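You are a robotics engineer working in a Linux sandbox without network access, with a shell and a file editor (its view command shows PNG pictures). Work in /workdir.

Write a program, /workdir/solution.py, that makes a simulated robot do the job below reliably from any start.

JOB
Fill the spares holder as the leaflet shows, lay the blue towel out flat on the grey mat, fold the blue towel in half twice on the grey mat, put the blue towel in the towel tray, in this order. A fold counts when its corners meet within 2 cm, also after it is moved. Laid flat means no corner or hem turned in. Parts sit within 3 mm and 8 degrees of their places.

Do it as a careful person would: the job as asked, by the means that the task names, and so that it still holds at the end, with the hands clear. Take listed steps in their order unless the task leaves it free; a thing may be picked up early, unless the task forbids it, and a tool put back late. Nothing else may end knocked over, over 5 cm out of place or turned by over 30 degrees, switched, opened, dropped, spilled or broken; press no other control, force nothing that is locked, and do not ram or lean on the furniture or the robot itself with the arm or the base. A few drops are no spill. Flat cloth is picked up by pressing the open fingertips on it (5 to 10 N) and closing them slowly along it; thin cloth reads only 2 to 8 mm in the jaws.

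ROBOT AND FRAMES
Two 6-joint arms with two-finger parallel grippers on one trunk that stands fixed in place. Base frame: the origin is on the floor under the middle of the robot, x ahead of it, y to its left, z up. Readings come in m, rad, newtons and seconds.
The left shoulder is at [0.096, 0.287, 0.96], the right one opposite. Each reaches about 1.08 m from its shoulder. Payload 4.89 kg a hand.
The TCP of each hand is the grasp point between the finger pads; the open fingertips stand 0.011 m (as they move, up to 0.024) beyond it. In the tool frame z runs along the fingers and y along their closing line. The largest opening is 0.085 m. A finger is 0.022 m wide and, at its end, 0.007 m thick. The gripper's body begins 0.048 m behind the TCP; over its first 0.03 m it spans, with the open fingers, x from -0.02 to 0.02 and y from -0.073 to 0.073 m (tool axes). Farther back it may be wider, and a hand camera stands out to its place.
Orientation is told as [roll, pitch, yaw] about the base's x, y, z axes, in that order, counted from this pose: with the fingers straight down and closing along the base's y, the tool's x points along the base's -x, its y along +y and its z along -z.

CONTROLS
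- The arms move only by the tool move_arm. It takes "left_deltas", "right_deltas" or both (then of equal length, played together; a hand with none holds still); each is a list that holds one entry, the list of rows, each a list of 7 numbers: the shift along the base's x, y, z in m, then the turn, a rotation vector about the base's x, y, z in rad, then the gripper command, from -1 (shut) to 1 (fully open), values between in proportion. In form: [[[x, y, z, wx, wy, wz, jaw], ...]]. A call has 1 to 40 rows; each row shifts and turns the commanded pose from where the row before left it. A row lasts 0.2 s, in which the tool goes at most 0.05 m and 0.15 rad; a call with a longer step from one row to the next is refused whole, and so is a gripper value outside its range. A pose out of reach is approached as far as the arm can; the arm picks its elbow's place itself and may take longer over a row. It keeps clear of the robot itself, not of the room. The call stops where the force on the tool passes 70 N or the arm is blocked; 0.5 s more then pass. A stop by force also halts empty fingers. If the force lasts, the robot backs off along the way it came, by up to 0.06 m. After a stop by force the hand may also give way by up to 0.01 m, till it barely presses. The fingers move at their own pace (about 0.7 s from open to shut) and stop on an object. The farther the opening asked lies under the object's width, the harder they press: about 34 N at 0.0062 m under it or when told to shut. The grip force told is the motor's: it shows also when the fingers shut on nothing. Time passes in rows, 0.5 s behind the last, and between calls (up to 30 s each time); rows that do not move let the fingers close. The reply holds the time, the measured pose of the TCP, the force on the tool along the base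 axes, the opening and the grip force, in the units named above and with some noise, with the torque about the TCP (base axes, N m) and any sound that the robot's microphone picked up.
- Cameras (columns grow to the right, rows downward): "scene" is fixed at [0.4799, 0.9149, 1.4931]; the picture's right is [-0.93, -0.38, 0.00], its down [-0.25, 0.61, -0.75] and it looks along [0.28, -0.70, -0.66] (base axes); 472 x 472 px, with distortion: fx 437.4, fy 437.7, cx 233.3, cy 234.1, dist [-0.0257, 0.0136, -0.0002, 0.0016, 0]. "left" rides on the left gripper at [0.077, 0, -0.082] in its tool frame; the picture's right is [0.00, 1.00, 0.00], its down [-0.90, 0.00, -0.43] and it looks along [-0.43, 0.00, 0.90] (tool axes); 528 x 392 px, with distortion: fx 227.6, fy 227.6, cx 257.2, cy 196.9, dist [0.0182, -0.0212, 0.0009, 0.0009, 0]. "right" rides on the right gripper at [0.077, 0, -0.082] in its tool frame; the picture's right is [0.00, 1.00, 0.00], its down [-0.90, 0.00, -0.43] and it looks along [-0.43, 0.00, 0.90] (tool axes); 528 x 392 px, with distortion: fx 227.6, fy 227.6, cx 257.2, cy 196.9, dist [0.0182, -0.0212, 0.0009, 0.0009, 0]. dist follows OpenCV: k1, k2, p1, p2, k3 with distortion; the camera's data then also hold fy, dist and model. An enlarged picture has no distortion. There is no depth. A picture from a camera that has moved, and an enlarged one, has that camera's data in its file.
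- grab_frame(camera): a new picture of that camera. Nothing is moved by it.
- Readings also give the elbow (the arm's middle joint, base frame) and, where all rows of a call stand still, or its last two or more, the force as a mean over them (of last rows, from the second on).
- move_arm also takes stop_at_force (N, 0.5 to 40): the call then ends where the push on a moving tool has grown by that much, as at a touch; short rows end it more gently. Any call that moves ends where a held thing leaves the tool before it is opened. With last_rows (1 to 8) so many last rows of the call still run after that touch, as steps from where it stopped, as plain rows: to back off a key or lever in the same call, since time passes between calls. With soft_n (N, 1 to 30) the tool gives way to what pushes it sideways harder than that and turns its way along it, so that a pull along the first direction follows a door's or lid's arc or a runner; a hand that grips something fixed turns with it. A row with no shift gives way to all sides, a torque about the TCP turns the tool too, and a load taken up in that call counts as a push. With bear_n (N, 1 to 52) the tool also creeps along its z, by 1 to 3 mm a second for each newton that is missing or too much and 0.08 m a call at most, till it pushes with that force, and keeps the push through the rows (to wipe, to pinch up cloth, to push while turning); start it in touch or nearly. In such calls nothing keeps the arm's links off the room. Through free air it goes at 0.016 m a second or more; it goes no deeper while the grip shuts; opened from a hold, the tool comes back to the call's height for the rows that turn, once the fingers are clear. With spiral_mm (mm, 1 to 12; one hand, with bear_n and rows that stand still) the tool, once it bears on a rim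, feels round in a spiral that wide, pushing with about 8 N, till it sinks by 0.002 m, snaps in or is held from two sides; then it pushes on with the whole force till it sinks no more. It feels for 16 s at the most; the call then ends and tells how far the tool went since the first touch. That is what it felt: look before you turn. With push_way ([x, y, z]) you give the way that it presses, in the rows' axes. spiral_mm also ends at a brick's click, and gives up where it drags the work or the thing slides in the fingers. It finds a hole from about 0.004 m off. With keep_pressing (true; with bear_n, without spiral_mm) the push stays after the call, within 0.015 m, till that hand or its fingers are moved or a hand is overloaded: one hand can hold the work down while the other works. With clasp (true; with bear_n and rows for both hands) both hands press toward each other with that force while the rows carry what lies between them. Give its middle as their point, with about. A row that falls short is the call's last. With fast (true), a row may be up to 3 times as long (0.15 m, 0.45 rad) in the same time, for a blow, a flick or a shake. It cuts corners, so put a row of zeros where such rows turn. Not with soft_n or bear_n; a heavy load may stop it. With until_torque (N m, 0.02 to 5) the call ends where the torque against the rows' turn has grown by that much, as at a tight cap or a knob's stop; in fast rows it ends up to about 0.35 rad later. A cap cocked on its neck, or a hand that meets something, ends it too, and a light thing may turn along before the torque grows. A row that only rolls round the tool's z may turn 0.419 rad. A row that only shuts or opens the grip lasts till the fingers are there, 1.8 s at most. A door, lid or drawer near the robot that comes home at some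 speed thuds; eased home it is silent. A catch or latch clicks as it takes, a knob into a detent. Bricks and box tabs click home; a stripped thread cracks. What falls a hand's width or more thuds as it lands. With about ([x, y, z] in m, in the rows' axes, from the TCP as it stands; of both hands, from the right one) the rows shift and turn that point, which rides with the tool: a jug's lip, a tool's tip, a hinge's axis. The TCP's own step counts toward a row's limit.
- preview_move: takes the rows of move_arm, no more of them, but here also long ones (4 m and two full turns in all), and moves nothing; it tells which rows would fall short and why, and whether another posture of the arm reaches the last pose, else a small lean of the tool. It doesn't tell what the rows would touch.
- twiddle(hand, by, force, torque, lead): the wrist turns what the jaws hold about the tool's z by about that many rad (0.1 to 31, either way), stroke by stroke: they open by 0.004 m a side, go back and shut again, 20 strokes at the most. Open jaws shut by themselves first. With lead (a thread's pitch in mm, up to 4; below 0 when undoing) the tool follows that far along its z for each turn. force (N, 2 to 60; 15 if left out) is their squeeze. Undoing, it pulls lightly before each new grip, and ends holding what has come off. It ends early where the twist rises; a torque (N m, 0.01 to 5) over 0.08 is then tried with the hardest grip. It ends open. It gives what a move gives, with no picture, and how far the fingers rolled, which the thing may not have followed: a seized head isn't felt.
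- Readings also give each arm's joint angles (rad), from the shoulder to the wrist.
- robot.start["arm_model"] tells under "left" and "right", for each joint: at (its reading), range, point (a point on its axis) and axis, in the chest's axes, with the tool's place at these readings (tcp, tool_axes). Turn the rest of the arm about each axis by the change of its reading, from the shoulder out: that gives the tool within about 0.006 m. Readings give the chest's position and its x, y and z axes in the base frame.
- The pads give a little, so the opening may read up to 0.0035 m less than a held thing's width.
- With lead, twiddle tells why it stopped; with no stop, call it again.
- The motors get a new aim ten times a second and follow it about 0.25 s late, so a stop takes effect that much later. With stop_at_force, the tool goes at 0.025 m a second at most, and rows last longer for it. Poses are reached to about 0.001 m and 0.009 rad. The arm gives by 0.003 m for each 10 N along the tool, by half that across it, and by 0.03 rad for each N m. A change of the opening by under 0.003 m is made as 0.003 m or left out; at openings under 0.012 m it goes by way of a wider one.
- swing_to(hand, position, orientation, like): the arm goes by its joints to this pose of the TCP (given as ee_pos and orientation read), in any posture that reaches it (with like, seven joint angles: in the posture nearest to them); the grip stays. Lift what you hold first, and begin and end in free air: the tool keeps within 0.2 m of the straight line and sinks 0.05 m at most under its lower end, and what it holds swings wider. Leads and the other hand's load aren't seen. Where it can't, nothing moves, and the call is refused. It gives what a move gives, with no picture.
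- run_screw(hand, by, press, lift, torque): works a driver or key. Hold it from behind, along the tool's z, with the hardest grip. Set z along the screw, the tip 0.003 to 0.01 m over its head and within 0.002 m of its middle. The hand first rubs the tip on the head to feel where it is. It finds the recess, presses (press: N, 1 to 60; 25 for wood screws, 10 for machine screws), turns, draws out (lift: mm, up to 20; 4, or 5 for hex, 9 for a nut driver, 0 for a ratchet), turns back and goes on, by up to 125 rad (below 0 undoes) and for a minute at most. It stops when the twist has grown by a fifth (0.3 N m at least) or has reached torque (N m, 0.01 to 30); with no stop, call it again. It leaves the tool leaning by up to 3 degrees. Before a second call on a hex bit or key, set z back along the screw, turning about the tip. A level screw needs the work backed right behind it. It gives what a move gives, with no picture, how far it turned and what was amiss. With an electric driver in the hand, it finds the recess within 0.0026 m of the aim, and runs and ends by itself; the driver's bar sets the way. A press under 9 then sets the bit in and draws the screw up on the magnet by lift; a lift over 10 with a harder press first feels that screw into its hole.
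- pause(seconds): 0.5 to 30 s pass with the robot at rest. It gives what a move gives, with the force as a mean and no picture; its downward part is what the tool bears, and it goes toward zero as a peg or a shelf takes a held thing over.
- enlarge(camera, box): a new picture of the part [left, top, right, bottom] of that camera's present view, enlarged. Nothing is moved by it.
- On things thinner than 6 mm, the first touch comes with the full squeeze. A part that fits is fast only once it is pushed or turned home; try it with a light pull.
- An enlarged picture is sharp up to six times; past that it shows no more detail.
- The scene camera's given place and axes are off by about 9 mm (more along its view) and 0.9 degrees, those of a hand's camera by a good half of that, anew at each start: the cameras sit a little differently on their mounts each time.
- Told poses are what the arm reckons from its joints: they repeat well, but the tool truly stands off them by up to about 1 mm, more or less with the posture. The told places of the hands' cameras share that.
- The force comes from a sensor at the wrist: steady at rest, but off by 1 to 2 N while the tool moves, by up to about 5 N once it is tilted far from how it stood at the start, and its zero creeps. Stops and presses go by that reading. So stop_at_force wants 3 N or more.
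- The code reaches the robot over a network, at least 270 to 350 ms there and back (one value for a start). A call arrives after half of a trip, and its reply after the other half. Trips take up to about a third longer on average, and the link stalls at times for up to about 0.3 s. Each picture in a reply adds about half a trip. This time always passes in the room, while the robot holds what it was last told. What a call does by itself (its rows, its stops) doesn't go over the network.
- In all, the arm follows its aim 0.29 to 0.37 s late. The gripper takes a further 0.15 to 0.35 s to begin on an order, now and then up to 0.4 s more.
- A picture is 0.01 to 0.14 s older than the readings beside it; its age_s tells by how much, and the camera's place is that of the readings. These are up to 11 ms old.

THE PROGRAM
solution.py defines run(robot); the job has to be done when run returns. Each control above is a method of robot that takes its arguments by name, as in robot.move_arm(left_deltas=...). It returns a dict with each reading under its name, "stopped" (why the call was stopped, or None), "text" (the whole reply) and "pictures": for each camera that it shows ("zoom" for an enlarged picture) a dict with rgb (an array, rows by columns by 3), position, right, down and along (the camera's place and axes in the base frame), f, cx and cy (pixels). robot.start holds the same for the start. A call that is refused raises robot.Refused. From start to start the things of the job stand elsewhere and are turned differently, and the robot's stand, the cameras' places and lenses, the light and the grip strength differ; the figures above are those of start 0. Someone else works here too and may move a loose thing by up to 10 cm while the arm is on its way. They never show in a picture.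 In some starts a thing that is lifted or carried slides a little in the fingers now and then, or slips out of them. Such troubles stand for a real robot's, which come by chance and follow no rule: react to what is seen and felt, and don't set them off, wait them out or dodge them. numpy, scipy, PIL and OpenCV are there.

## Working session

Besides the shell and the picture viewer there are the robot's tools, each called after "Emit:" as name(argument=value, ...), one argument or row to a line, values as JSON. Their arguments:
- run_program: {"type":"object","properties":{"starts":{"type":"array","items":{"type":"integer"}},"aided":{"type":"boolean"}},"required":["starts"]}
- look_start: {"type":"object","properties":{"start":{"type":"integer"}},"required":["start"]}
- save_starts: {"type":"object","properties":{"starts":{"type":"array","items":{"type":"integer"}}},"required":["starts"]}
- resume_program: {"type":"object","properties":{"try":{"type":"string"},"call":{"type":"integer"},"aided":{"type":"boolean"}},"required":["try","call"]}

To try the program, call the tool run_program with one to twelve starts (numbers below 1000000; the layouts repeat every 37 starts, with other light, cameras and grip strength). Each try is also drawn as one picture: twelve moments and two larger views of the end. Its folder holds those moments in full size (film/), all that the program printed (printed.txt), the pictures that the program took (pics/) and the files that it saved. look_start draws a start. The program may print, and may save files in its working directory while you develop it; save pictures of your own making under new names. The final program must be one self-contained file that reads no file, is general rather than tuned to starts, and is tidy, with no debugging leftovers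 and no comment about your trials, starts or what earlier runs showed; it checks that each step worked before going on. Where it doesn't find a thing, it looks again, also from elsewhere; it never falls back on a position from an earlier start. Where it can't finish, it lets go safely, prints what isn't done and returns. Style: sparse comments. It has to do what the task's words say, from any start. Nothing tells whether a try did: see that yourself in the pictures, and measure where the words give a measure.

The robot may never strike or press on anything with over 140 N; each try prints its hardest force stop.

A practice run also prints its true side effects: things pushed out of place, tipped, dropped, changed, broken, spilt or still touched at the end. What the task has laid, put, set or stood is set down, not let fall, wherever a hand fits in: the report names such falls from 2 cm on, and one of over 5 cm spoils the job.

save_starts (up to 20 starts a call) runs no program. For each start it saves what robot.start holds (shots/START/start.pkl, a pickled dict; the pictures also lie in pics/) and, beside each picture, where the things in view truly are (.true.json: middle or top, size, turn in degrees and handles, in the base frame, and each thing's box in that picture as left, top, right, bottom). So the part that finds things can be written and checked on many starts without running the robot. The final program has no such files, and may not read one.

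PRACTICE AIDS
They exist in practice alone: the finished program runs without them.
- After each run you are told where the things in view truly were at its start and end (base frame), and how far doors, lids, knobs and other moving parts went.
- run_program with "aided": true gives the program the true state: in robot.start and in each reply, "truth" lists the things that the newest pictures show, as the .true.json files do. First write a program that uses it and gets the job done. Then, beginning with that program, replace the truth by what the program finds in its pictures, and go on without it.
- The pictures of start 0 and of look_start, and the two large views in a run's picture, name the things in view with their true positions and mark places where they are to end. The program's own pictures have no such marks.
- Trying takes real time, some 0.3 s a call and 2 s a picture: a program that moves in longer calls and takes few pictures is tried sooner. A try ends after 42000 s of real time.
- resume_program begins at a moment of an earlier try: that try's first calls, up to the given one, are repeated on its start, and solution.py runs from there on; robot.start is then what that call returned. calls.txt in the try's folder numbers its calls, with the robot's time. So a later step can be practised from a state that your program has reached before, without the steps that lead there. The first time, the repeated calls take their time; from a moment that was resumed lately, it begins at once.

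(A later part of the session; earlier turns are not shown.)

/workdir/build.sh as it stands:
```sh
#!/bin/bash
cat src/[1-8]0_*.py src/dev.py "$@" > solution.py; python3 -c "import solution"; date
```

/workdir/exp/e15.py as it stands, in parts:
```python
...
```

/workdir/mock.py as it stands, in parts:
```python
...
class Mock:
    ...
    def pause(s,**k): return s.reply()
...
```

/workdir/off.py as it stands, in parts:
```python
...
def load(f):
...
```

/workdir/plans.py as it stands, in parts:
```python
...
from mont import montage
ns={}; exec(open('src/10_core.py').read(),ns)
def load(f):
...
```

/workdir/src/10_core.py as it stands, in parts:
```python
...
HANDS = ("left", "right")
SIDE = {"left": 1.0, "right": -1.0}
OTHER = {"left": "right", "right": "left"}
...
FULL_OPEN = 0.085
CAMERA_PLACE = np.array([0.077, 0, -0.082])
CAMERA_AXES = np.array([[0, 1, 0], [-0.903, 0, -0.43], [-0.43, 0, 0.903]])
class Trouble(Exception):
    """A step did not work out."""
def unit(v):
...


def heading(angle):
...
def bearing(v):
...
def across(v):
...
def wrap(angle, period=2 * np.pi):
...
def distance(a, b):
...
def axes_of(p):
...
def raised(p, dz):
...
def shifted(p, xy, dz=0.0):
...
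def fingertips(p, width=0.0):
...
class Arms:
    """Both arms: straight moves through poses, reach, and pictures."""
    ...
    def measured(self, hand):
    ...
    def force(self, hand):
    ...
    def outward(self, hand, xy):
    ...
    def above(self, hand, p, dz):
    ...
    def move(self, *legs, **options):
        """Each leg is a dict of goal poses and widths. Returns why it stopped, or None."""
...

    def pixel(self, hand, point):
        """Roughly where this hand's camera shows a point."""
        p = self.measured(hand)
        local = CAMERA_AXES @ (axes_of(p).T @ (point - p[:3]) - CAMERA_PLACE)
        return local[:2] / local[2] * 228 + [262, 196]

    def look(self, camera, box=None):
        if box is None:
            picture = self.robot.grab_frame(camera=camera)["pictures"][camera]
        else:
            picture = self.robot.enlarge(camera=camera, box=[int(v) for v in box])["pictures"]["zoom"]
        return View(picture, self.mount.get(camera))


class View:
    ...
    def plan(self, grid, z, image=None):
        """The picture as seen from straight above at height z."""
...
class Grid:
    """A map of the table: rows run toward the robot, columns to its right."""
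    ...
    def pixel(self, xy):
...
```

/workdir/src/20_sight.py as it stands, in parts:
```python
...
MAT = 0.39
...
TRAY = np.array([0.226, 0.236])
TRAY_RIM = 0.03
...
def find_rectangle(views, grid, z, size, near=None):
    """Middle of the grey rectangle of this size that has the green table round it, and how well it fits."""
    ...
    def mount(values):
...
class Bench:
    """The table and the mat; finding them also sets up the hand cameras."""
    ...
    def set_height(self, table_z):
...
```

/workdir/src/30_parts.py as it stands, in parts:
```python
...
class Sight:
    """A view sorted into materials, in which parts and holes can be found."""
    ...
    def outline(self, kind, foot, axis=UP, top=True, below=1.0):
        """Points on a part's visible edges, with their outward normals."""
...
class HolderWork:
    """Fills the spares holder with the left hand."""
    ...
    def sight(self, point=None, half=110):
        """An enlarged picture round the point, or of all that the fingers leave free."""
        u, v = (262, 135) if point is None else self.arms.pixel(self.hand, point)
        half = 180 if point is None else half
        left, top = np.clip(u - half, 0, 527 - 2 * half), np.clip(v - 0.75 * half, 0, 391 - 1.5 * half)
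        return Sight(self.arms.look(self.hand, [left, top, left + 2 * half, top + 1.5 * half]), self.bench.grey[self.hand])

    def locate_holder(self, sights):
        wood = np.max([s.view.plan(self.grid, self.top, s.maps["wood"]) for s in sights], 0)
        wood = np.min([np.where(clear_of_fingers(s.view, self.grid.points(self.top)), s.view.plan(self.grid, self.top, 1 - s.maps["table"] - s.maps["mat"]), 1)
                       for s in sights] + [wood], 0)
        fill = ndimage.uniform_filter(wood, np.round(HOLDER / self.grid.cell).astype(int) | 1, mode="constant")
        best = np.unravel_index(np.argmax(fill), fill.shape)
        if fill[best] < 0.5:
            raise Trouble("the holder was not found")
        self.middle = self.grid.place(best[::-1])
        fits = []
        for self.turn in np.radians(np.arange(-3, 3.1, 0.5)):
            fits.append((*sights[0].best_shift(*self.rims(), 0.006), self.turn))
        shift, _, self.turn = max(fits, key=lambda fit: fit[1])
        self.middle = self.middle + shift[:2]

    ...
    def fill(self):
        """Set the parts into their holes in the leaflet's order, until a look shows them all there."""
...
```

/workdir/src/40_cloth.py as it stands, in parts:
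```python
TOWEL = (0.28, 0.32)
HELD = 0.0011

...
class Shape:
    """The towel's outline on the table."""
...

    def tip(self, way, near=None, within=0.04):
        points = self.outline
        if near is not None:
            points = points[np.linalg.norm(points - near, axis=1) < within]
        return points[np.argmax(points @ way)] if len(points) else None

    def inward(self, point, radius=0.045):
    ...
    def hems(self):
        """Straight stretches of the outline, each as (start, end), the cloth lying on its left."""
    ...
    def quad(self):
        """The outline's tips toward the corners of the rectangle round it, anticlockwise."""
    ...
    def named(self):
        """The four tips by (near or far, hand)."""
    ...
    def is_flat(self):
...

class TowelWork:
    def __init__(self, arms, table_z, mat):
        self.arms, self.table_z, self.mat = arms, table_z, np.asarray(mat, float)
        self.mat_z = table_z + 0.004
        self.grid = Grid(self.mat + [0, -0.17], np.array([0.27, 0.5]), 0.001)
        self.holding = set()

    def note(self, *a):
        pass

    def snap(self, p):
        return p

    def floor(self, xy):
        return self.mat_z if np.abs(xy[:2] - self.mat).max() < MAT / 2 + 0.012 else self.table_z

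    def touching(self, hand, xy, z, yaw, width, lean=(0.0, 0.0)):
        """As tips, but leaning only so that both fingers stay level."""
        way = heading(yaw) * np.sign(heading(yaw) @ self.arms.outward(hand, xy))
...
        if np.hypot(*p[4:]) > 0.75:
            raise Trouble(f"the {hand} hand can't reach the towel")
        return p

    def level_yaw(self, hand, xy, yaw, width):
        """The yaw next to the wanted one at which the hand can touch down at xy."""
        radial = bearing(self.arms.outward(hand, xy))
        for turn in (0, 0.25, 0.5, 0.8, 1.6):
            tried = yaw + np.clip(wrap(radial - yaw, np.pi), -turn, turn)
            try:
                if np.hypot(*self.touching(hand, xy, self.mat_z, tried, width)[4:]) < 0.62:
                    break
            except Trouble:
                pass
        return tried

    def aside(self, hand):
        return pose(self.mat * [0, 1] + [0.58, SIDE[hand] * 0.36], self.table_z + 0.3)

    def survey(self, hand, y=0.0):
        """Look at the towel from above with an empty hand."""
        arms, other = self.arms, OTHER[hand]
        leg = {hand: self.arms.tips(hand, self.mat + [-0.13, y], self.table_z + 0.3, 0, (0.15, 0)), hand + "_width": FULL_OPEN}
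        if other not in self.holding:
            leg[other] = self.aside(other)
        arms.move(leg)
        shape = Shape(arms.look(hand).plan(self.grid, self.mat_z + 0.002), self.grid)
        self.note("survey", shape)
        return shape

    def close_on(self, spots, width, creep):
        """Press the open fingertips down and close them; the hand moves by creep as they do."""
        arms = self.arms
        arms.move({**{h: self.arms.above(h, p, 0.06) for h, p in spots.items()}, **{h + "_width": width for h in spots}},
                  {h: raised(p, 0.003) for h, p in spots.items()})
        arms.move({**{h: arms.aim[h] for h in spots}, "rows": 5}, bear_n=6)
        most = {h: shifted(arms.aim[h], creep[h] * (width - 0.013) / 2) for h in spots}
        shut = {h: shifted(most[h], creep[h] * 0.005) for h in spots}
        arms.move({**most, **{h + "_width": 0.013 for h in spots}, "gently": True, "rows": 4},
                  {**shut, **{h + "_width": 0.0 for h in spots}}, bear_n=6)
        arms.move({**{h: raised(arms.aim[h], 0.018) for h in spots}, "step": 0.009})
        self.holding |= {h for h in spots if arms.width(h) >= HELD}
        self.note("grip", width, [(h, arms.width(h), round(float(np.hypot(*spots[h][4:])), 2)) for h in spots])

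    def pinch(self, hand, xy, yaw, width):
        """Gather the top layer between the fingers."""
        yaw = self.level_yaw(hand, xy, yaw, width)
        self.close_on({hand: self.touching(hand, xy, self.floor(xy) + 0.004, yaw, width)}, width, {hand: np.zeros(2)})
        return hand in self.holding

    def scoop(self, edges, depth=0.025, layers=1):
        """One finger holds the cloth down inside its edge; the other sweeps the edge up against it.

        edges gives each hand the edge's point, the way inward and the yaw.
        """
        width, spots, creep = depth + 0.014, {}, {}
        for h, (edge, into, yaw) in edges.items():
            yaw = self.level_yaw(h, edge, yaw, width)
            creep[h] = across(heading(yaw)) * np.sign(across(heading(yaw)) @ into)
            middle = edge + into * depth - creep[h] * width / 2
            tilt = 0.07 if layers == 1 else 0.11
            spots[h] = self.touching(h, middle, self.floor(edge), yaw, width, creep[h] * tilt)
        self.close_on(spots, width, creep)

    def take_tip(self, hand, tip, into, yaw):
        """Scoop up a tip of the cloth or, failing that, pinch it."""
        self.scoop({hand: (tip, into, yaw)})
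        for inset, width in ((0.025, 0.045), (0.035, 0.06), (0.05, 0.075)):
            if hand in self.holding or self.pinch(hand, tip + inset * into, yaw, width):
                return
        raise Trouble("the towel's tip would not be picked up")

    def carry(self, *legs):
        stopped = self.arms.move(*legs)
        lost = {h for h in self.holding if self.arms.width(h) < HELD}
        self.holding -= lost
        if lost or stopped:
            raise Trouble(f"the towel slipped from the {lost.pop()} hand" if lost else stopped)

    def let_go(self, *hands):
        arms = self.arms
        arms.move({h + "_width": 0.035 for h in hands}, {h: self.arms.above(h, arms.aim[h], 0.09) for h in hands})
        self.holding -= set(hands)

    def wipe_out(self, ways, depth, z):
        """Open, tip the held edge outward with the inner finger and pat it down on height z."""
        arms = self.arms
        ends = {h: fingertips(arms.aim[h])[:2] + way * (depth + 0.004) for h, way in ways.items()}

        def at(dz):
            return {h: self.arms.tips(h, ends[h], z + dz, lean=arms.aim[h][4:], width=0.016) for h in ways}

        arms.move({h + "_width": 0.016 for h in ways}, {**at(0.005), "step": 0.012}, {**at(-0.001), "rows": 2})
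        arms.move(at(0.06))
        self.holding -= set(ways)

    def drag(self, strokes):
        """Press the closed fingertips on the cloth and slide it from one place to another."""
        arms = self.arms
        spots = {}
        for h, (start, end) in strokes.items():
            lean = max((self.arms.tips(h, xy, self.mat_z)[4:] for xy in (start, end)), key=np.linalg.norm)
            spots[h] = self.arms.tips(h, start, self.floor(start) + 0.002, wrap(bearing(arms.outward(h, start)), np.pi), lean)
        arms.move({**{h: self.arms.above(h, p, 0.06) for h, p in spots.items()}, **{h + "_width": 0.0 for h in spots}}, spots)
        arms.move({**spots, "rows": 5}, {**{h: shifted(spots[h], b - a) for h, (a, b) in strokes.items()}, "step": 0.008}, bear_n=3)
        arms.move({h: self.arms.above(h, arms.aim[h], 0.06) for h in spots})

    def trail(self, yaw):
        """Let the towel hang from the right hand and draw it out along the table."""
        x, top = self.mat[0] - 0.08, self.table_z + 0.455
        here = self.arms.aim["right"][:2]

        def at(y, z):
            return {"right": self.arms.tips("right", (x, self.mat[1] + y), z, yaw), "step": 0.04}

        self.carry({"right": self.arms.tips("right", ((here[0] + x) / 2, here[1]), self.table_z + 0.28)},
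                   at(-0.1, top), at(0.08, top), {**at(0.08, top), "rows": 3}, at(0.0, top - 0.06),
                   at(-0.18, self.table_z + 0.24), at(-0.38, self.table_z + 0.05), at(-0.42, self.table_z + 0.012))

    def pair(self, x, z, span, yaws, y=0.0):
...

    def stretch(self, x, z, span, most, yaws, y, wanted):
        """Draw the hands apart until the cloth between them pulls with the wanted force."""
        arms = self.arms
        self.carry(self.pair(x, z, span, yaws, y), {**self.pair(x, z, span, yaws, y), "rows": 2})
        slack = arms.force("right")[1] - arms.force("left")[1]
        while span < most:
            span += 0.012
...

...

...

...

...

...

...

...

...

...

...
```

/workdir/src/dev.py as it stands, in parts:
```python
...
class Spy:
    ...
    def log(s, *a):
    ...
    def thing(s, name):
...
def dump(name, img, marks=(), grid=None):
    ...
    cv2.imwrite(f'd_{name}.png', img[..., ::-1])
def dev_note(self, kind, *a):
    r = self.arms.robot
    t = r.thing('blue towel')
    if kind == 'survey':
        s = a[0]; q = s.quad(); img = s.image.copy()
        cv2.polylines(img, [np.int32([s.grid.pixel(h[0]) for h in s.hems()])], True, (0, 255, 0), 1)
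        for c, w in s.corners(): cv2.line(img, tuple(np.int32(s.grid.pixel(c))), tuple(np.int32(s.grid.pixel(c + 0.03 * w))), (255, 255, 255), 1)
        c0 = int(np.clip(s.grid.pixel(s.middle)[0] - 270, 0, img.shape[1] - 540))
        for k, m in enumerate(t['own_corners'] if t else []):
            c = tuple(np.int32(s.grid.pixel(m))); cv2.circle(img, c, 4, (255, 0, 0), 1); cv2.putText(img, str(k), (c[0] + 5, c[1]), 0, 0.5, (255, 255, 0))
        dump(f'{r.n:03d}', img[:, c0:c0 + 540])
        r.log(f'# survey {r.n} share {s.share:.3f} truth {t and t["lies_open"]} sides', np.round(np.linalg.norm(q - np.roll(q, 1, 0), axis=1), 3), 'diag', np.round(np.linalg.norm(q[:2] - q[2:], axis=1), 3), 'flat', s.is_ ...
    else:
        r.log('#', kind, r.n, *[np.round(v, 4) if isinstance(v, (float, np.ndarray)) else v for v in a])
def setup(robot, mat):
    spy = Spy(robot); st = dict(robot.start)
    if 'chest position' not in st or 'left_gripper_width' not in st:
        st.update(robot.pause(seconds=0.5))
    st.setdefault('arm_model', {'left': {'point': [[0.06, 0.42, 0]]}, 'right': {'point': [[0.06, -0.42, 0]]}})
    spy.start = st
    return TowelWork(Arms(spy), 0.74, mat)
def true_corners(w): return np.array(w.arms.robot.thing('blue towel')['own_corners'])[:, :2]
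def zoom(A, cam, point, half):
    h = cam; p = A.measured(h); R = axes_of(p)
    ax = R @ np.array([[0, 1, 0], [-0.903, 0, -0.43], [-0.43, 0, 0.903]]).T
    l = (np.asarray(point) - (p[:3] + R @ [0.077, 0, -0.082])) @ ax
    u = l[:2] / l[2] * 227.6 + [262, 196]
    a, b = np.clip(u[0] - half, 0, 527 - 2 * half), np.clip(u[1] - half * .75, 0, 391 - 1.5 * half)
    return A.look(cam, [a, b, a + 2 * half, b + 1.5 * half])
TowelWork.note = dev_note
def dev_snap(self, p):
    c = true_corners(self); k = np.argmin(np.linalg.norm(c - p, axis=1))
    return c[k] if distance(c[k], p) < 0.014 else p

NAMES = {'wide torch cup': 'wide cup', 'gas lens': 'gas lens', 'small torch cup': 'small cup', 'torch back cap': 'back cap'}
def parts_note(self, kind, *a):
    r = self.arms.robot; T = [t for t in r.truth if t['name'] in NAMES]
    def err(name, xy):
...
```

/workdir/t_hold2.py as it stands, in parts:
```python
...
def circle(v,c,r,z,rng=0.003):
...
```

```bash
cd /workdir
python3 - <<'E'
w=open('src/40_cloth.py').read()
head=w[:w.index('class TowelWork')]
head=head.replace('HELD = 0.0011','FIRM, HELD = 0.0012, 0.0002')
head=head.replace('''    def tip(self, way, near=None, within=0.04):
        points = self.outline
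        if near is not None:
            points = points[np.linalg.norm(points - near, axis=1) < within]
        return points[np.argmax(points @ way)] if len(points) else None
''','''    def tip(self, way, near=None, within=0.04):
        points = self.outline
        if near is not None:
            points = points[np.linalg.norm(points - near, axis=1) < within]
        return points[points @ way > (points @ way).max() - 0.0008].mean(0) if len(points) else None
''')
body='''class TowelWork:
    """Ways of looking at the towel and of handling it."""

    def __init__(self, arms, bench):
        self.arms, self.bench = arms, bench
        self.mat, self.mat_z, self.table_z = bench.mat, bench.mat_z, bench.table_z
        self.grid = Grid(self.mat + [0.02, -0.17], np.array([0.29, 0.5]), 0.001)
        self.holding = set()

    def note(self, *a):
        pass

    def touching(self, hand, xy, z, yaw, width, lean=(0.0, 0.0)):
        """Fingertips at xy and z, leaning only so that both fingers stay level."""
        way = heading(yaw) * np.sign(heading(yaw) @ self.arms.outward(hand, xy))
        p = self.arms.tips(hand, xy, z, yaw, lean, width, way)
        if np.hypot(*p[4:]) > 0.75:
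            raise Trouble(f"the {hand} hand can't reach the towel")
        return p

    def level_yaw(self, hand, xy, yaw, width):
        """The yaw next to the wanted one at which the hand can touch down at xy."""
        radial = bearing(self.arms.outward(hand, xy))
        for turn in (0, 0.25, 0.5, 0.8, 1.6):
            tried = yaw + np.clip(wrap(radial - yaw, np.pi), -turn, turn)
            try:
                if np.hypot(*self.touching(hand, xy, self.mat_z, tried, width)[4:]) < 0.62:
                    break
            except Trouble:
                pass
        return tried

    def look_from(self, hand, offset, lean=0.25):
        arms, other = self.arms, OTHER[hand]
        leg = {hand: arms.tips(hand, self.mat + offset, self.table_z + 0.32, 0, (lean, 0)), hand + "_width": FULL_OPEN}
        if other not in self.holding:
            leg[other] = self.bench.aside(other)
        arms.move(leg)
        return arms.look(hand)

    def survey(self, hand="right", y=-0.1):
        """Look at the towel from above with an empty hand."""
        for offset in ((-0.13, y), (-0.16, -0.35 * (hand == "right")), (-0.16, 0.1)):
            try:
                shape = Shape(self.look_from(hand, offset).plan(self.grid, self.mat_z + 0.002), self.grid)
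            except Trouble:
                continue
            if shape.share > 0.1:
                self.note("survey", shape)
                return shape
        raise Trouble("the towel was not found")

    def close_up(self, hand, xy, half=0.06):
        """The towel's outline round a place under the hand, or None."""
        grid = Grid(xy, half, 0.0005)
        view = self.arms.look_at(hand, np.append(xy, self.mat_z), 130)
        try:
            return Shape(view.plan(grid, self.bench.floor(xy) + 0.002), grid)
        except Trouble:
            return None

    def look_at_tips(self, edges):
        """Hover over tips of the cloth, each given with its way inward and a yaw, and find them exactly."""
        arms = self.arms
        arms.move({**{h: arms.tips(h, tip + 0.01 * into, self.mat_z + 0.11, yaw) for h, (tip, into, yaw) in edges.items()},
                   **{h + "_width": 0.07 for h in edges}})
        found = {}
        for h, (tip, into, yaw) in edges.items():
            shape = self.close_up(h, tip)
            exact = shape and shape.tip(-into, tip, 0.028)
            if exact is None or abs((exact - tip) @ into) > 0.02:
                raise Trouble("the towel is no longer where it lay")
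            self.note("tip", h, exact, (exact - tip) * 1000)
            found[h] = (exact, into, yaw)
        return found

    def close_on(self, spots, width, creep):
        """Press the open fingertips down and close them; the hand moves by creep as they do."""
        arms = self.arms
        arms.move({**{h: arms.above(h, p, 0.05) for h, p in spots.items()}, **{h + "_width": width for h in spots}, "rows": 2},
                  {h: raised(p, 0.003) for h, p in spots.items()})
        arms.move({**{h: arms.aim[h] for h in spots}, "rows": 5}, bear_n=6)
        most = {h: shifted(arms.aim[h], creep[h] * (width - 0.013) / 2) for h in spots}
        shut = {h: shifted(most[h], creep[h] * 0.005) for h in spots}
        arms.move({**most, **{h + "_width": 0.013 for h in spots}, "gently": True, "rows": 4},
                  {**shut, **{h + "_width": 0.0 for h in spots}}, bear_n=6)
        arms.move({**{h: raised(arms.aim[h], 0.018) for h in spots}, "step": 0.009})
        self.holding |= {h for h in spots if arms.width(h) >= FIRM}
        self.note("grip", width, [(h, arms.width(h), round(float(np.hypot(*spots[h][4:])), 2)) for h in spots])

    def pinch(self, hand, xy, yaw, width):
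        """Gather the top layer between the fingers."""
        yaw = self.level_yaw(hand, xy, yaw, width)
        self.close_on({hand: self.touching(hand, xy, self.bench.floor(xy) + 0.004, yaw, width)}, width, {hand: np.zeros(2)})
        return hand in self.holding

    def scoop(self, edges, depth, layers=1):
        """One finger holds the cloth down inside its edge; the other sweeps the edge up against it.

        edges gives each hand the edge's point, the way inward and the yaw.
        """
        width, spots, creep = depth + 0.015, {}, {}
        for h, (edge, into, yaw) in edges.items():
            yaw = self.level_yaw(h, edge, yaw, width)
            creep[h] = across(heading(yaw)) * np.sign(across(heading(yaw)) @ into)
            middle = edge + into * depth - creep[h] * width / 2
            tilt = 0.07 if layers == 1 else 0.11
            spots[h] = self.touching(h, middle, float(self.bench.floor(edge)), yaw, width, creep[h] * tilt)
        self.close_on(spots, width, creep)

    def take_tip(self, hand, tip, into):
        """Scoop up a tip of the cloth or, failing that, pinch it."""
        edges = self.look_at_tips({hand: (tip, into, wrap(bearing(into) + np.pi / 2, np.pi))})
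        self.scoop(edges, 0.03)
        tip, _, yaw = edges[hand]
        for inset, width in ((0.025, 0.045), (0.035, 0.06), (0.05, 0.075)):
            if hand in self.holding or self.pinch(hand, tip + inset * into, yaw, width):
                return
        raise Trouble("the towel's tip would not be picked up")

    def carry(self, *legs):
        stopped = self.arms.move(*legs)
        lost = {h for h in self.holding if self.arms.width(h) < HELD}
        self.holding -= lost
        if lost or stopped:
            raise Trouble(f"the towel slipped from the {lost.pop()} hand" if lost else stopped)

    def let_go(self, *hands):
        arms = self.arms
        arms.move({h + "_width": 0.035 for h in hands})
        arms.move({**{h: arms.above(h, arms.aim[h], 0.09) for h in hands}, **{h + "_width": 0.035 for h in hands}})
        self.holding -= set(hands)

    def wipe_out(self, ways, depth, z):
        """Open, tip the held edge outward with the inner finger and pat it down on height z."""
        arms = self.arms
        ends = {h: fingertips(arms.aim[h])[:2] + way * (depth + 0.004) for h, way in ways.items()}

        def at(dz):
            return {h: arms.tips(h, ends[h], z + dz, lean=arms.aim[h][4:], width=0.016) for h in ways}

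        arms.move({h + "_width": 0.016 for h in ways})
        arms.move({**at(0.005), "step": 0.012}, {**at(0), "rows": 2}, {**at(0.07), "step": 0.035})
        self.holding -= set(ways)

    def drag(self, strokes):
        """Press the closed fingertips on the cloth and slide it from one place to another."""
        arms = self.arms
        spots = {}
        for h, (start, end) in strokes.items():
            lean = max((arms.tips(h, xy, self.mat_z)[4:] for xy in (start, end)), key=np.linalg.norm)
            spots[h] = arms.tips(h, start, self.bench.floor(start) + 0.003, wrap(bearing(arms.outward(h, start)), np.pi), lean)
        arms.move({**{h: arms.above(h, p, 0.06) for h, p in spots.items()}, **{h + "_width": 0.0 for h in spots}}, spots)
        arms.move({**spots, "rows": 5}, {**{h: shifted(spots[h], b - a) for h, (a, b) in strokes.items()}, "step": 0.008}, bear_n=3)
        arms.move({h: arms.above(h, arms.aim[h], 0.06) for h in spots})

    def set_down(self):
        """Whatever the hands may still hold is drawn out on the mat and let go."""
        arms = self.arms
        shut = [h for h in HANDS if arms.opening[h] < 0.012]
        for h in set(HANDS) - set(shut):
            arms.move({h: raised(arms.aim[h], max(0.0, self.mat_z + 0.15 - arms.aim[h][2]))}, {h: self.bench.aside(h)})
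        if any(h in self.holding or arms.aim[h][2] > self.mat_z + 0.06 for h in shut):
            y = {h: self.mat[1] + (SIDE[h] * 0.12 if len(shut) == 2 else -0.02) for h in shut}
            arms.move({h: arms.tips(h, (self.mat[0] + 0.03, y[h]), max(fingertips(arms.aim[h])[2], self.mat_z + 0.08), 0) for h in shut})
            arms.move({h: arms.tips(h, (self.mat[0] - 0.14, y[h]), self.mat_z + 0.018, 0) for h in shut})
        if shut:
            self.let_go(*shut)

    def diagonals(self, corners, end):
        other = "near" if end == "far" else "far"
        return {h: unit(unit(corners[other, h] - corners[end, h]) + unit(corners[end, OTHER[h]] - corners[end, h])) for h in HANDS}

    def corner_edges(self, corners, end):
        """Both near or both far corners; each hand's yaw points along the pads toward their hem."""
        turn = 1 if end == "far" else -1
        return {h: (corners[end, h], way, wrap(bearing(way) + turn * SIDE[h] * np.pi / 2)) for h, way in self.diagonals(corners, end).items()}

    def take_corners(self, corners, end):
        """Scoop up both near or both far corners; returns how deep each hand holds its corner."""
        edges, depths = self.corner_edges(corners, end), {}
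        for depth in (0.028, 0.034, 0.042):
            wanted = {h: edges[h] for h in HANDS if h not in self.holding}
            edges.update(self.look_at_tips(wanted))
            self.scoop({h: edges[h] for h in wanted}, depth)
            depths.update({h: depth for h in wanted})
            if len(self.holding) == 2:
                return depths
            self.wipe_out({h: -edges[h][1] for h in HANDS if h not in self.holding}, depth, self.mat_z + 0.002)
        raise Trouble("a corner of the towel would not be picked up")


class Spreading(TowelWork):
    """Lays the towel out flat on the mat."""

    def trail(self):
        """Let the towel hang from the right hand and draw it out along the table."""
        arms, top = self.arms, 0.455
        here = arms.aim["right"][:2]

        def at(x, y, height):
            return {"right": arms.tips("right", self.mat + [x, y], self.table_z + height, 0.0), "step": 0.04}

        self.carry({"right": arms.tips("right", ((here[0] + self.mat[0] - 0.09) / 2, here[1]), self.table_z + 0.28)},
                   at(-0.08, -0.1, top), at(-0.05, 0.08, top), {**at(-0.05, 0.08, top), "rows": 3}, at(-0.05, 0.0, top - 0.06),
                   at(-0.07, -0.18, 0.24), at(-0.1, -0.38, 0.05), at(-0.1, -0.42, 0.012))

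    def pair(self, x, z, span, yaws, y=0.0):
        return {h: self.arms.tips(h, (x, self.mat[1] + y + SIDE[h] * span / 2), z, yaws[h]) for h in HANDS}

    def hang(self, x, z, span, most, yaws, y=0.0, wanted=3.0):
        """Lift the towel and draw the hands apart until it pulls with the wanted force; returns their span."""
        arms = self.arms

        def pull_at(span):
            self.carry(self.pair(x, z, span, yaws, y), {**self.pair(x, z, span, yaws, y), "rows": 2})
            return (arms.force("right")[1] - arms.force("left")[1]) / 2

        now = min(span, distance(*(fingertips(arms.aim[h])[:2] for h in HANDS)))
        self.carry({h: arms.above(h, arms.aim[h], 0.1) for h in HANDS}, self.pair(x, z, now, yaws, y))
        slack = pull_at(span)
        while span < most:
            span += 0.012
            pull = pull_at(span) - slack
            if pull > 1.2:
                span += (wanted - pull) / 400
                break
        self.note("span", span)
        return span

    def lay(self, start, end, drop, span, yaws, y=0.0):
        """Glide the hanging towel onto the mat so that its lower hem trails from start on."""
        way = np.sign(end - start)

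        def at(x, height, step=0.03):
            return {**self.pair(x, self.mat_z + height, span, yaws, y), "step": step}

        self.carry(at(start, drop + 0.02), {**at(start, drop + 0.02), "rows": 3}, at(start + way * 0.07, drop - 0.035, 0.02),
                   at(end - way * 0.04, 0.03), at(end, 0.006, 0.015))

    def open_out(self, shape):
        """From a heap to nearly flat: find a corner, then the diagonal, then take the top layer's corner."""
        arms = self.arms
        tips = [tip for tip, _ in shape.corners()] or shape.outline
        tip = max(tips, key=lambda p: distance(p, shape.middle))
        for _ in range(3):
            arms.move({"left": self.bench.aside("left")})
            self.take_tip("right", tip, shape.inward(tip))
            self.trail()
            shape = self.survey("left", 0.0)
            held = fingertips(arms.aim["right"])[:2]
            tip = shape.outline[np.argmax(np.linalg.norm(shape.outline - held, axis=1))]
            length = distance(tip, held)
            self.note("length", length)
            if length > 0.36:
                break
            self.let_go("right")
        else:
            raise Trouble("no corner of the towel was found")
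        self.take_tip("left", tip, shape.inward(tip))
        yaws = {h: 0.0 for h in HANDS}
        span = self.hang(self.mat[0] + 0.02, self.mat_z + 0.24, min(length - 0.05, 0.355), 0.41, yaws, -0.03, 1.5)
        self.lay(self.mat[0] + 0.1, self.mat[0] - 0.16, 0.21, span, yaws, -0.03)
        self.let_go("left")
        shape = self.survey("left", 0.05)
        apex = shape.tip(np.array([1.0, 0]))
        band = shape.outline[shape.outline[:, 0] > apex[0] - 0.03]
        spot = np.array([apex[0] + 0.005 - np.ptp(band[:, 1]) / 2, (band[:, 1].min() + band[:, 1].max()) / 2])
        if not any(self.pinch("left", spot - [back, 0], 0.0, width) for back, width in ((0, 0.045), (0.01, 0.06))):
            raise Trouble("the top layer would not be pinched")
        yaws = {"left": np.pi / 4, "right": np.pi / 4}
        span = self.hang(self.mat[0] - 0.1, self.mat_z + 0.34, 0.2, 0.31, yaws)
        self.lay(self.mat[0] - 0.19, self.mat[0] + 0.145, 0.3, span, yaws)
        self.let_go(*HANDS)

    def lay_again(self, shape):
        """Hang the towel by its near corners and lay it down the other way up."""
        corners = shape.named()
        depths = self.take_corners(corners, "near")
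        yaws = {h: -SIDE[h] * np.pi / 4 for h in HANDS}
        inset = sum(depths.values()) * 0.707
        seen = distance(corners["near", "left"], corners["near", "right"])
        span = self.hang(self.mat[0] - 0.12, self.mat_z + 0.35, min(seen - 0.01, 0.3) - inset, 0.335 - inset, yaws, -0.01)
        length = TOWEL[int(span + inset < 0.312)]
        self.lay(self.mat[0] - 0.19, self.mat[0] + length / 2 - inset / 2 - 0.005, length - inset / 2, span, yaws, -0.01)
        self.wipe_out({h: unit([1, SIDE[h]]) for h in HANDS}, max(depths.values()), self.mat_z + 0.002)

    def on_mat(self, shape):
        return np.abs(shape.outline - self.mat).max() < MAT / 2 + 0.002

    def lay_flat(self, rounds=10):
        for _ in range(rounds):
            try:
                shape = self.survey()
                if shape.is_flat() and self.on_mat(shape):
                    return shape
                if shape.share > 0.62:
                    self.lay_again(shape)
                else:
                    self.open_out(shape)
            except Trouble as trouble:
                print("towel:", trouble)
                self.note("trouble", str(trouble))
                self.set_down()
        raise Trouble("the towel is not laid flat")
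'''
open('src/40_cloth.py','w').write(head+body)
c=open('src/10_core.py').read()
a=c.index('    def pixel(self, hand'); b=c.index('    def look(self')
c=c[:a]+'''    def look_at(self, hand, point, half):
        """An enlarged picture that reaches half pixels to each side of the point."""
        p = self.measured(hand)
        local = CAMERA_AXES @ (axes_of(p).T @ (point - p[:3]) - CAMERA_PLACE)
        u, v = local[:2] / local[2] * 228 + [262, 196]
        left, top = np.clip(u - half, 0, 527 - 2 * half), np.clip(v - 0.75 * half, 0, 391 - 1.5 * half)
        return self.look(hand, [left, top, left + 2 * half, top + 1.5 * half])

'''+c[b:]
open('src/10_core.py','w').write(c)
s=open('src/30_parts.py').read()
a=s.index('        u, v = (262, 135)'); b=s.index('    def locate_holder')
s=s[:a]+'''        view = self.arms.look(self.hand, [82, 0, 442, 270]) if point is None else self.arms.look_at(self.hand, point, half)
        return Sight(view, self.bench.grey[self.hand])

'''+s[b:]
open('src/30_parts.py','w').write(s)
E
cat > src/50_fold.py <<'E'


class Folding(TowelWork):
    """Folds the flat towel twice and brings it to the tray."""

    def swing(self, goals, turns, z, leans=None):
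        """Carry the held edge over in a low arc."""
        arms = self.arms
        starts = {h: fingertips(arms.aim[h])[:2] for h in goals}
        arc = ((0.15, 0.045), (0.35, 0.085), (0.55, 0.09), (0.8, 0.035), (0.92, 0.008), (1, 0))
        self.carry(*({**{h: arms.tips(h, starts[h] + part * (goals[h] - starts[h]), z + height, arms.aim[h][3] + part * turns[h],
                                      leans[h] if leans else (0, 0)) for h in goals}, "step": 0.025} for part, height in arc))

    def first_fold(self, shape):
        """The far hem comes onto the near hem."""
        corners = shape.named()
        near = self.look_at_tips({h: (tip, way, 0.0) for h, (tip, way, _) in self.corner_edges(corners, "near").items()})
        depths = self.take_corners(corners, "far")
        goals = {h: tip + way * (depths[h] + (0.003 if h == "right" else 0)) for h, (tip, way, _) in near.items()}
        self.swing(goals, {h: -SIDE[h] * np.pi / 2 for h in HANDS}, self.mat_z + 0.008)
        self.note("peek", HANDS)
        self.wipe_out({h: -near[h][1] for h in HANDS}, max(depths.values()), self.mat_z + 0.004)
        return {h: near[h][0] for h in HANDS}

    def lean(self, hand, lean):
        """Lean the hand about its fingertips."""
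        tips = fingertips(self.arms.aim[hand])
        self.carry({hand: self.arms.tips(hand, tips[:2], tips[2], lean=lean)})

    def second_fold(self, shape, depth=0.032):
        """The right end comes onto the left end; the left hand takes the corners, the right hand the crease."""
        arms, corners = self.arms, shape.named()
        ways = self.diagonals(corners, "near")
        arms.move({"right": self.bench.aside("right")})
        target = self.look_at_tips({"left": (corners["near", "left"], ways["left"], 0.0)})["left"][0]
        edges = self.look_at_tips({"left": (corners["near", "right"], ways["right"], bearing(ways["right"]) - np.pi / 2)})
        self.scoop(edges, depth, 2)
        self.note("peek", ["left"])
        if "left" not in self.holding:
            raise Trouble("the towel's corners would not be picked up")
        leans = {"left": (0.55, -0.2), "right": (0.0, 0.1)}
        self.lean("left", leans["left"])
        start, end = (unit(corners["far", h] - corners["near", h]) for h in ("right", "left"))
        crease = corners["far", "right"] - 0.02 * start
        arms.move({"right": arms.tips("right", crease + [0, -0.1], self.mat_z + 0.12, 0)})
        self.scoop({"right": (crease, across(start), bearing(start))}, 0.028, 2)
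        if "right" not in self.holding:
            raise Trouble("the towel's crease would not be picked up")
        goals = {"left": target + ways["left"] * depth,
                 "right": target + end * (distance(edges["left"][0], crease)) - across(end) * 0.028}
        turn = wrap(bearing(end) - bearing(start))
        self.swing(goals, {"left": np.pi / 2 + turn, "right": turn}, self.mat_z + 0.012, leans)
        self.wipe_out({"right": across(end)}, 0.028, self.mat_z + 0.009)
        arms.move({"right": shifted(arms.aim["right"], (0, -0.15), 0.05)}, {"right": self.bench.aside("right")})
        self.lean("left", (0, 0))
        self.note("peek", ["left"])
        self.wipe_out({"left": -ways["left"]}, depth, self.mat_z + 0.008)

    def find_tray(self):
        grid = Grid(self.mat + [0.12, -0.38], np.array([0.26, 0.3]), 0.002)
        for offset in ((-0.02, -0.33), (0.02, -0.42), (-0.08, -0.25)):
            view = self.look_from("right", offset, 0.3)
            middle, score = find_rectangle([view], grid, self.table_z + TRAY_RIM, TRAY)
            self.note("tray", middle, score)
            if score > 0.4:
                return middle, view
        raise Trouble("the tray was not found")

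    def to_tray(self, shape, tray, depth=0.04):
        """Draw the folded towel by its closed corner over the rim, so that it keeps its shape."""
        arms, corners = self.arms, shape.named()
        into = self.diagonals(corners, "far")["right"]
        edges = self.look_at_tips({"right": (corners["far", "right"], into, bearing(into) - np.pi / 2)})
        self.scoop(edges, depth, 4)
        if "right" not in self.holding:
            raise Trouble("the folded towel would not be picked up")
        start = edges["right"][0] + into * depth
        goal = tray - into * (distance(corners["far", "right"], corners["near", "left"]) / 2 + 0.008 - depth)
        way, length = unit(goal - start), distance(goal, start)
        path = ((length - 0.08, 0.05), (0.26, 0.075), (0.12, 0.065), (0.03, 0.03), (0, 0.02))
        self.carry(*({"right": arms.tips("right", goal - way * min(back, length), self.table_z + height), "step": 0.025} for back, height in path))
        self.wipe_out({"right": -into}, depth - 0.008, self.table_z + 0.013)
E
python3 - <<'E'
d=open('/workdir/src/dev.py').read()
a=d.index('def dev_note'); b=d.index("NAMES = {")
d=d[:a]+'''def dev_note(self, kind, *a):
    r = self.arms.robot
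    t = r.thing('blue towel')
    if kind == 'survey':
        s = a[0]; q = s.quad(); img = s.image.copy()
        cv2.polylines(img, [np.int32([s.grid.pixel(h[0]) for h in s.hems()])], True, (0, 255, 0), 1)
        c0 = int(np.clip(s.grid.pixel(s.middle)[0] - 260, 0, img.shape[1] - 520))
        for k, m in enumerate(t['own_corners'] if t else []):
            c = tuple(np.int32(s.grid.pixel(m))); cv2.circle(img, c, 4, (255, 0, 0), 1); cv2.putText(img, str(k), (c[0] + 5, c[1]), 0, 0.5, (255, 255, 0))
        dump(f'{r.n:03d}', img[80:, c0:c0 + 520])
        r.log(f'# survey {r.n} share {s.share:.3f} truth {t and t["lies_open"]} sides', np.round(np.linalg.norm(q - np.roll(q, 1, 0), axis=1), 3), 'diag', np.round(np.linalg.norm(q[:2] - q[2:], axis=1), 3), 'flat', s.is_flat(), 'mid', np.round(q.mean(0) - self.mat, 3))
    elif kind == 'peek':
        for h in a[0]: self.arms.look_at(h, fingertips(self.arms.aim[h]) - [0, 0, 0.01], 130)
    elif kind == 'result':
        c = np.array(t['own_corners']) if t else np.zeros((4, 3)); ref = a[1]
        r.log('# result', a[0], r.n, 'gaps', sorted(int(round(distance(p, q) * 1000)) for p, q in itertools.combinations(c, 2)), [np.round((p - [*min(ref, key=lambda x: distance(x, p[:2])), self.mat_z]) * 1000).astype(int).tolist() for p in c])
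    else:
        extra = []
        if kind == 'tip' and t: extra = ['true', np.round(min((np.array(c)[:2] - a[1] for c in t['own_corners']), key=np.linalg.norm) * 1000)]
        if kind == 'tray' and r.thing('towel tray'): extra = ['true', np.round((np.array(r.thing('towel tray').get('top', r.thing('towel tray').get('centre')))[:2] - a[0]) * 1000)]
        r.log('#', kind, r.n, *[np.round(v, 4 if np.max(np.abs(v)) < 1.3 else 1) if isinstance(v, (float, np.floating, np.ndarray)) else v for v in a], *extra)
TowelWork.note = dev_note
def log_bench(B):
    A = B.arms
    A.robot.log('# mounts', {h: np.round(m, 5).tolist() for h, m in A.mount.items()}, 'grey', {h: g.tolist() for h, g in B.grey.items()}, 'mat', B.mat.tolist())
def resume(robot, run):
    import re
    spy = Spy(robot); st = dict(robot.start)
    if 'chest position' not in st or 'left_gripper_width' not in st:
        st.update(robot.pause(seconds=0.5))
    st.setdefault('arm_model', {'left': {'point': [[0.06, 0.42, 0]]}, 'right': {'point': [[0.06, -0.42, 0]]}})
    spy.start = st
    mounts, grey, mat = [eval(x) for x in re.match(r'# mounts (.*) grey (.*) mat (.*)', run).groups()]
    A = Arms(spy); A.mount = {h: np.array(m) for h, m in mounts.items()}
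    B = Bench.__new__(Bench); B.arms = A; B.set_height(0.74); B.mat = np.array(mat); B.grey = grey
    return A, B
'''+d[b:]
open('/workdir/src/dev.py','w').write(d)
E
cat > exp/e16.py <<'E'
def folds(A, B, shape):
    F = Folding(A, B)
    near = F.first_fold(shape); ref = list(near.values())
    A.move({h: A.tips(h, near[h], B.mat_z + 0.11, 0) for h in HANDS} | {h + '_width': 0.07 for h in HANDS})
    for h in HANDS: F.close_up(h, near[h])
    shape = F.survey(); F.note('result', 'fold1', ref)
    F.second_fold(shape)
    A.move({'left': A.tips('left', ref[0], B.mat_z + 0.11, 0), 'left_width': 0.07}); F.close_up('left', ref[0])
    shape = F.survey(); F.note('result', 'fold2', ref[:1])
    tray, _ = F.find_tray()
    F.to_tray(shape, tray)
    F.find_tray(); F.note('result', 'tray', [tray])
def run(robot):
    robot = Spy(robot); A = Arms(robot); B = Bench(A); log_bench(B)
    try:
        HolderWork(A, B).fill()
        S = Spreading(A, B)
        folds(A, B, S.lay_flat(5))
    except Trouble as e: print(e); robot.log('# trouble end', e)
E
./build.sh exp/e16.py && cat > t_tray.py <<'E'
from off import *
for f in sorted(glob.glob('runs/018*/p003*')+glob.glob('runs/017*/p025*')):
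    v,tr=load(f); t=thing(tr,'towel tray'); m=thing(tr,'grey mat')
    if not t: continue
    g=Grid(np.array(m['top'][:2])+[0.12,-0.38],np.array([0.26,0.3]),0.002)
    print([(np.round((find_rectangle([v],g,z,TRAY+d)[0]-t.get('top',t.get('centre'))[:2])*1000).tolist(),round(find_rectangle([v],g,z,TRAY+d)[1],2)) for z,d in((0.77,0),(0.755,0.005),(0.755,0.015))])
E
python3 t_tray.py | sed 's/np.float64//g'
```

```text
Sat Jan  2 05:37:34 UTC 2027
[([-10.0, 3.0], (0.34)), ([6.0, -3.0], (0.36)), ([10.0, -11.0], (0.31))]
[([-14.0, 1.0], (0.37)), ([0.0, -7.0], (0.37)), ([4.0, -11.0], (0.34))]
[([-6.0, 5.0], (0.35)), ([8.0, -3.0], (0.37)), ([12.0, -9.0], (0.32))]
[([-158.0, -3.0], (0.32)), ([-90.0, 265.0], (0.33)), ([-154.0, -15.0], (0.32))]
[([4.0, 7.0], (0.38)), ([18.0, -1.0], (0.38)), ([22.0, -7.0], (0.35))]
[([0.0, 1.0], (0.32)), ([14.0, -7.0], (0.33)), ([18.0, -15.0], (0.29))]
[([-4.0, 3.0], (0.33)), ([12.0, -5.0], (0.35)), ([16.0, -11.0], (0.3))]
[([6.0, 3.0], (0.3)), ([-150.0, -5.0], (0.31)), ([-82.0, 139.0], (0.28))]
[([-14.0, -7.0], (0.62)), ([4.0, -7.0], (0.63)), ([10.0, -13.0], (0.54))]
[([-106.0, 265.0], (0.31)), ([-92.0, 265.0], (0.33)), ([-96.0, 265.0], (0.26))]
[([-2.0, 5.0], (0.35)), ([16.0, -1.0], (0.36)), ([20.0, -7.0], (0.34))]
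[([-4.0, -5.0], (0.52)), ([10.0, -7.0], (0.53)), ([16.0, -13.0], (0.48))]
[([-98.0, 265.0], (0.24)), ([-84.0, 265.0], (0.24)), ([-88.0, 265.0], (0.22))]
[([-7.0, -13.0], (0.54)), ([9.0, -13.0], (0.55)), ([15.0, -19.0], (0.47))]
[([-2.0, -5.0], (0.45)), ([12.0, -7.0], (0.46)), ([12.0, -15.0], (0.4))]
[([-8.0, -7.0], (0.58)), ([6.0, -9.0], (0.6)), ([12.0, -15.0], (0.5))]
[([-4.0, -9.0], (0.47)), ([10.0, -11.0], (0.49)), ([16.0, -17.0], (0.42))]
[([0.0, -5.0], (0.52)), ([14.0, -9.0], (0.53)), ([14.0, -13.0], (0.47))]
```

```bash
cd /workdir && ls && wc -l src/*.py exp/e16.py
```

```text
build.sh
exp
lg.sh
mock.py
mont.py
off.py
pics
plans.py
runs
sheet.py
shots
show.sh
solution.py
src
start0
t_cal.py
t_col.py
t_det.py
t_det2.py
t_hold.py
t_hold2.py
t_par.py
t_par2.py
t_par3.py
t_tray.py
view
  264 src/10_core.py
  162 src/20_sight.py
  440 src/30_parts.py
  388 src/40_cloth.py
   82 src/50_fold.py
   45 src/base0.py
   91 src/dev.py
   19 exp/e16.py
 1491 total
```

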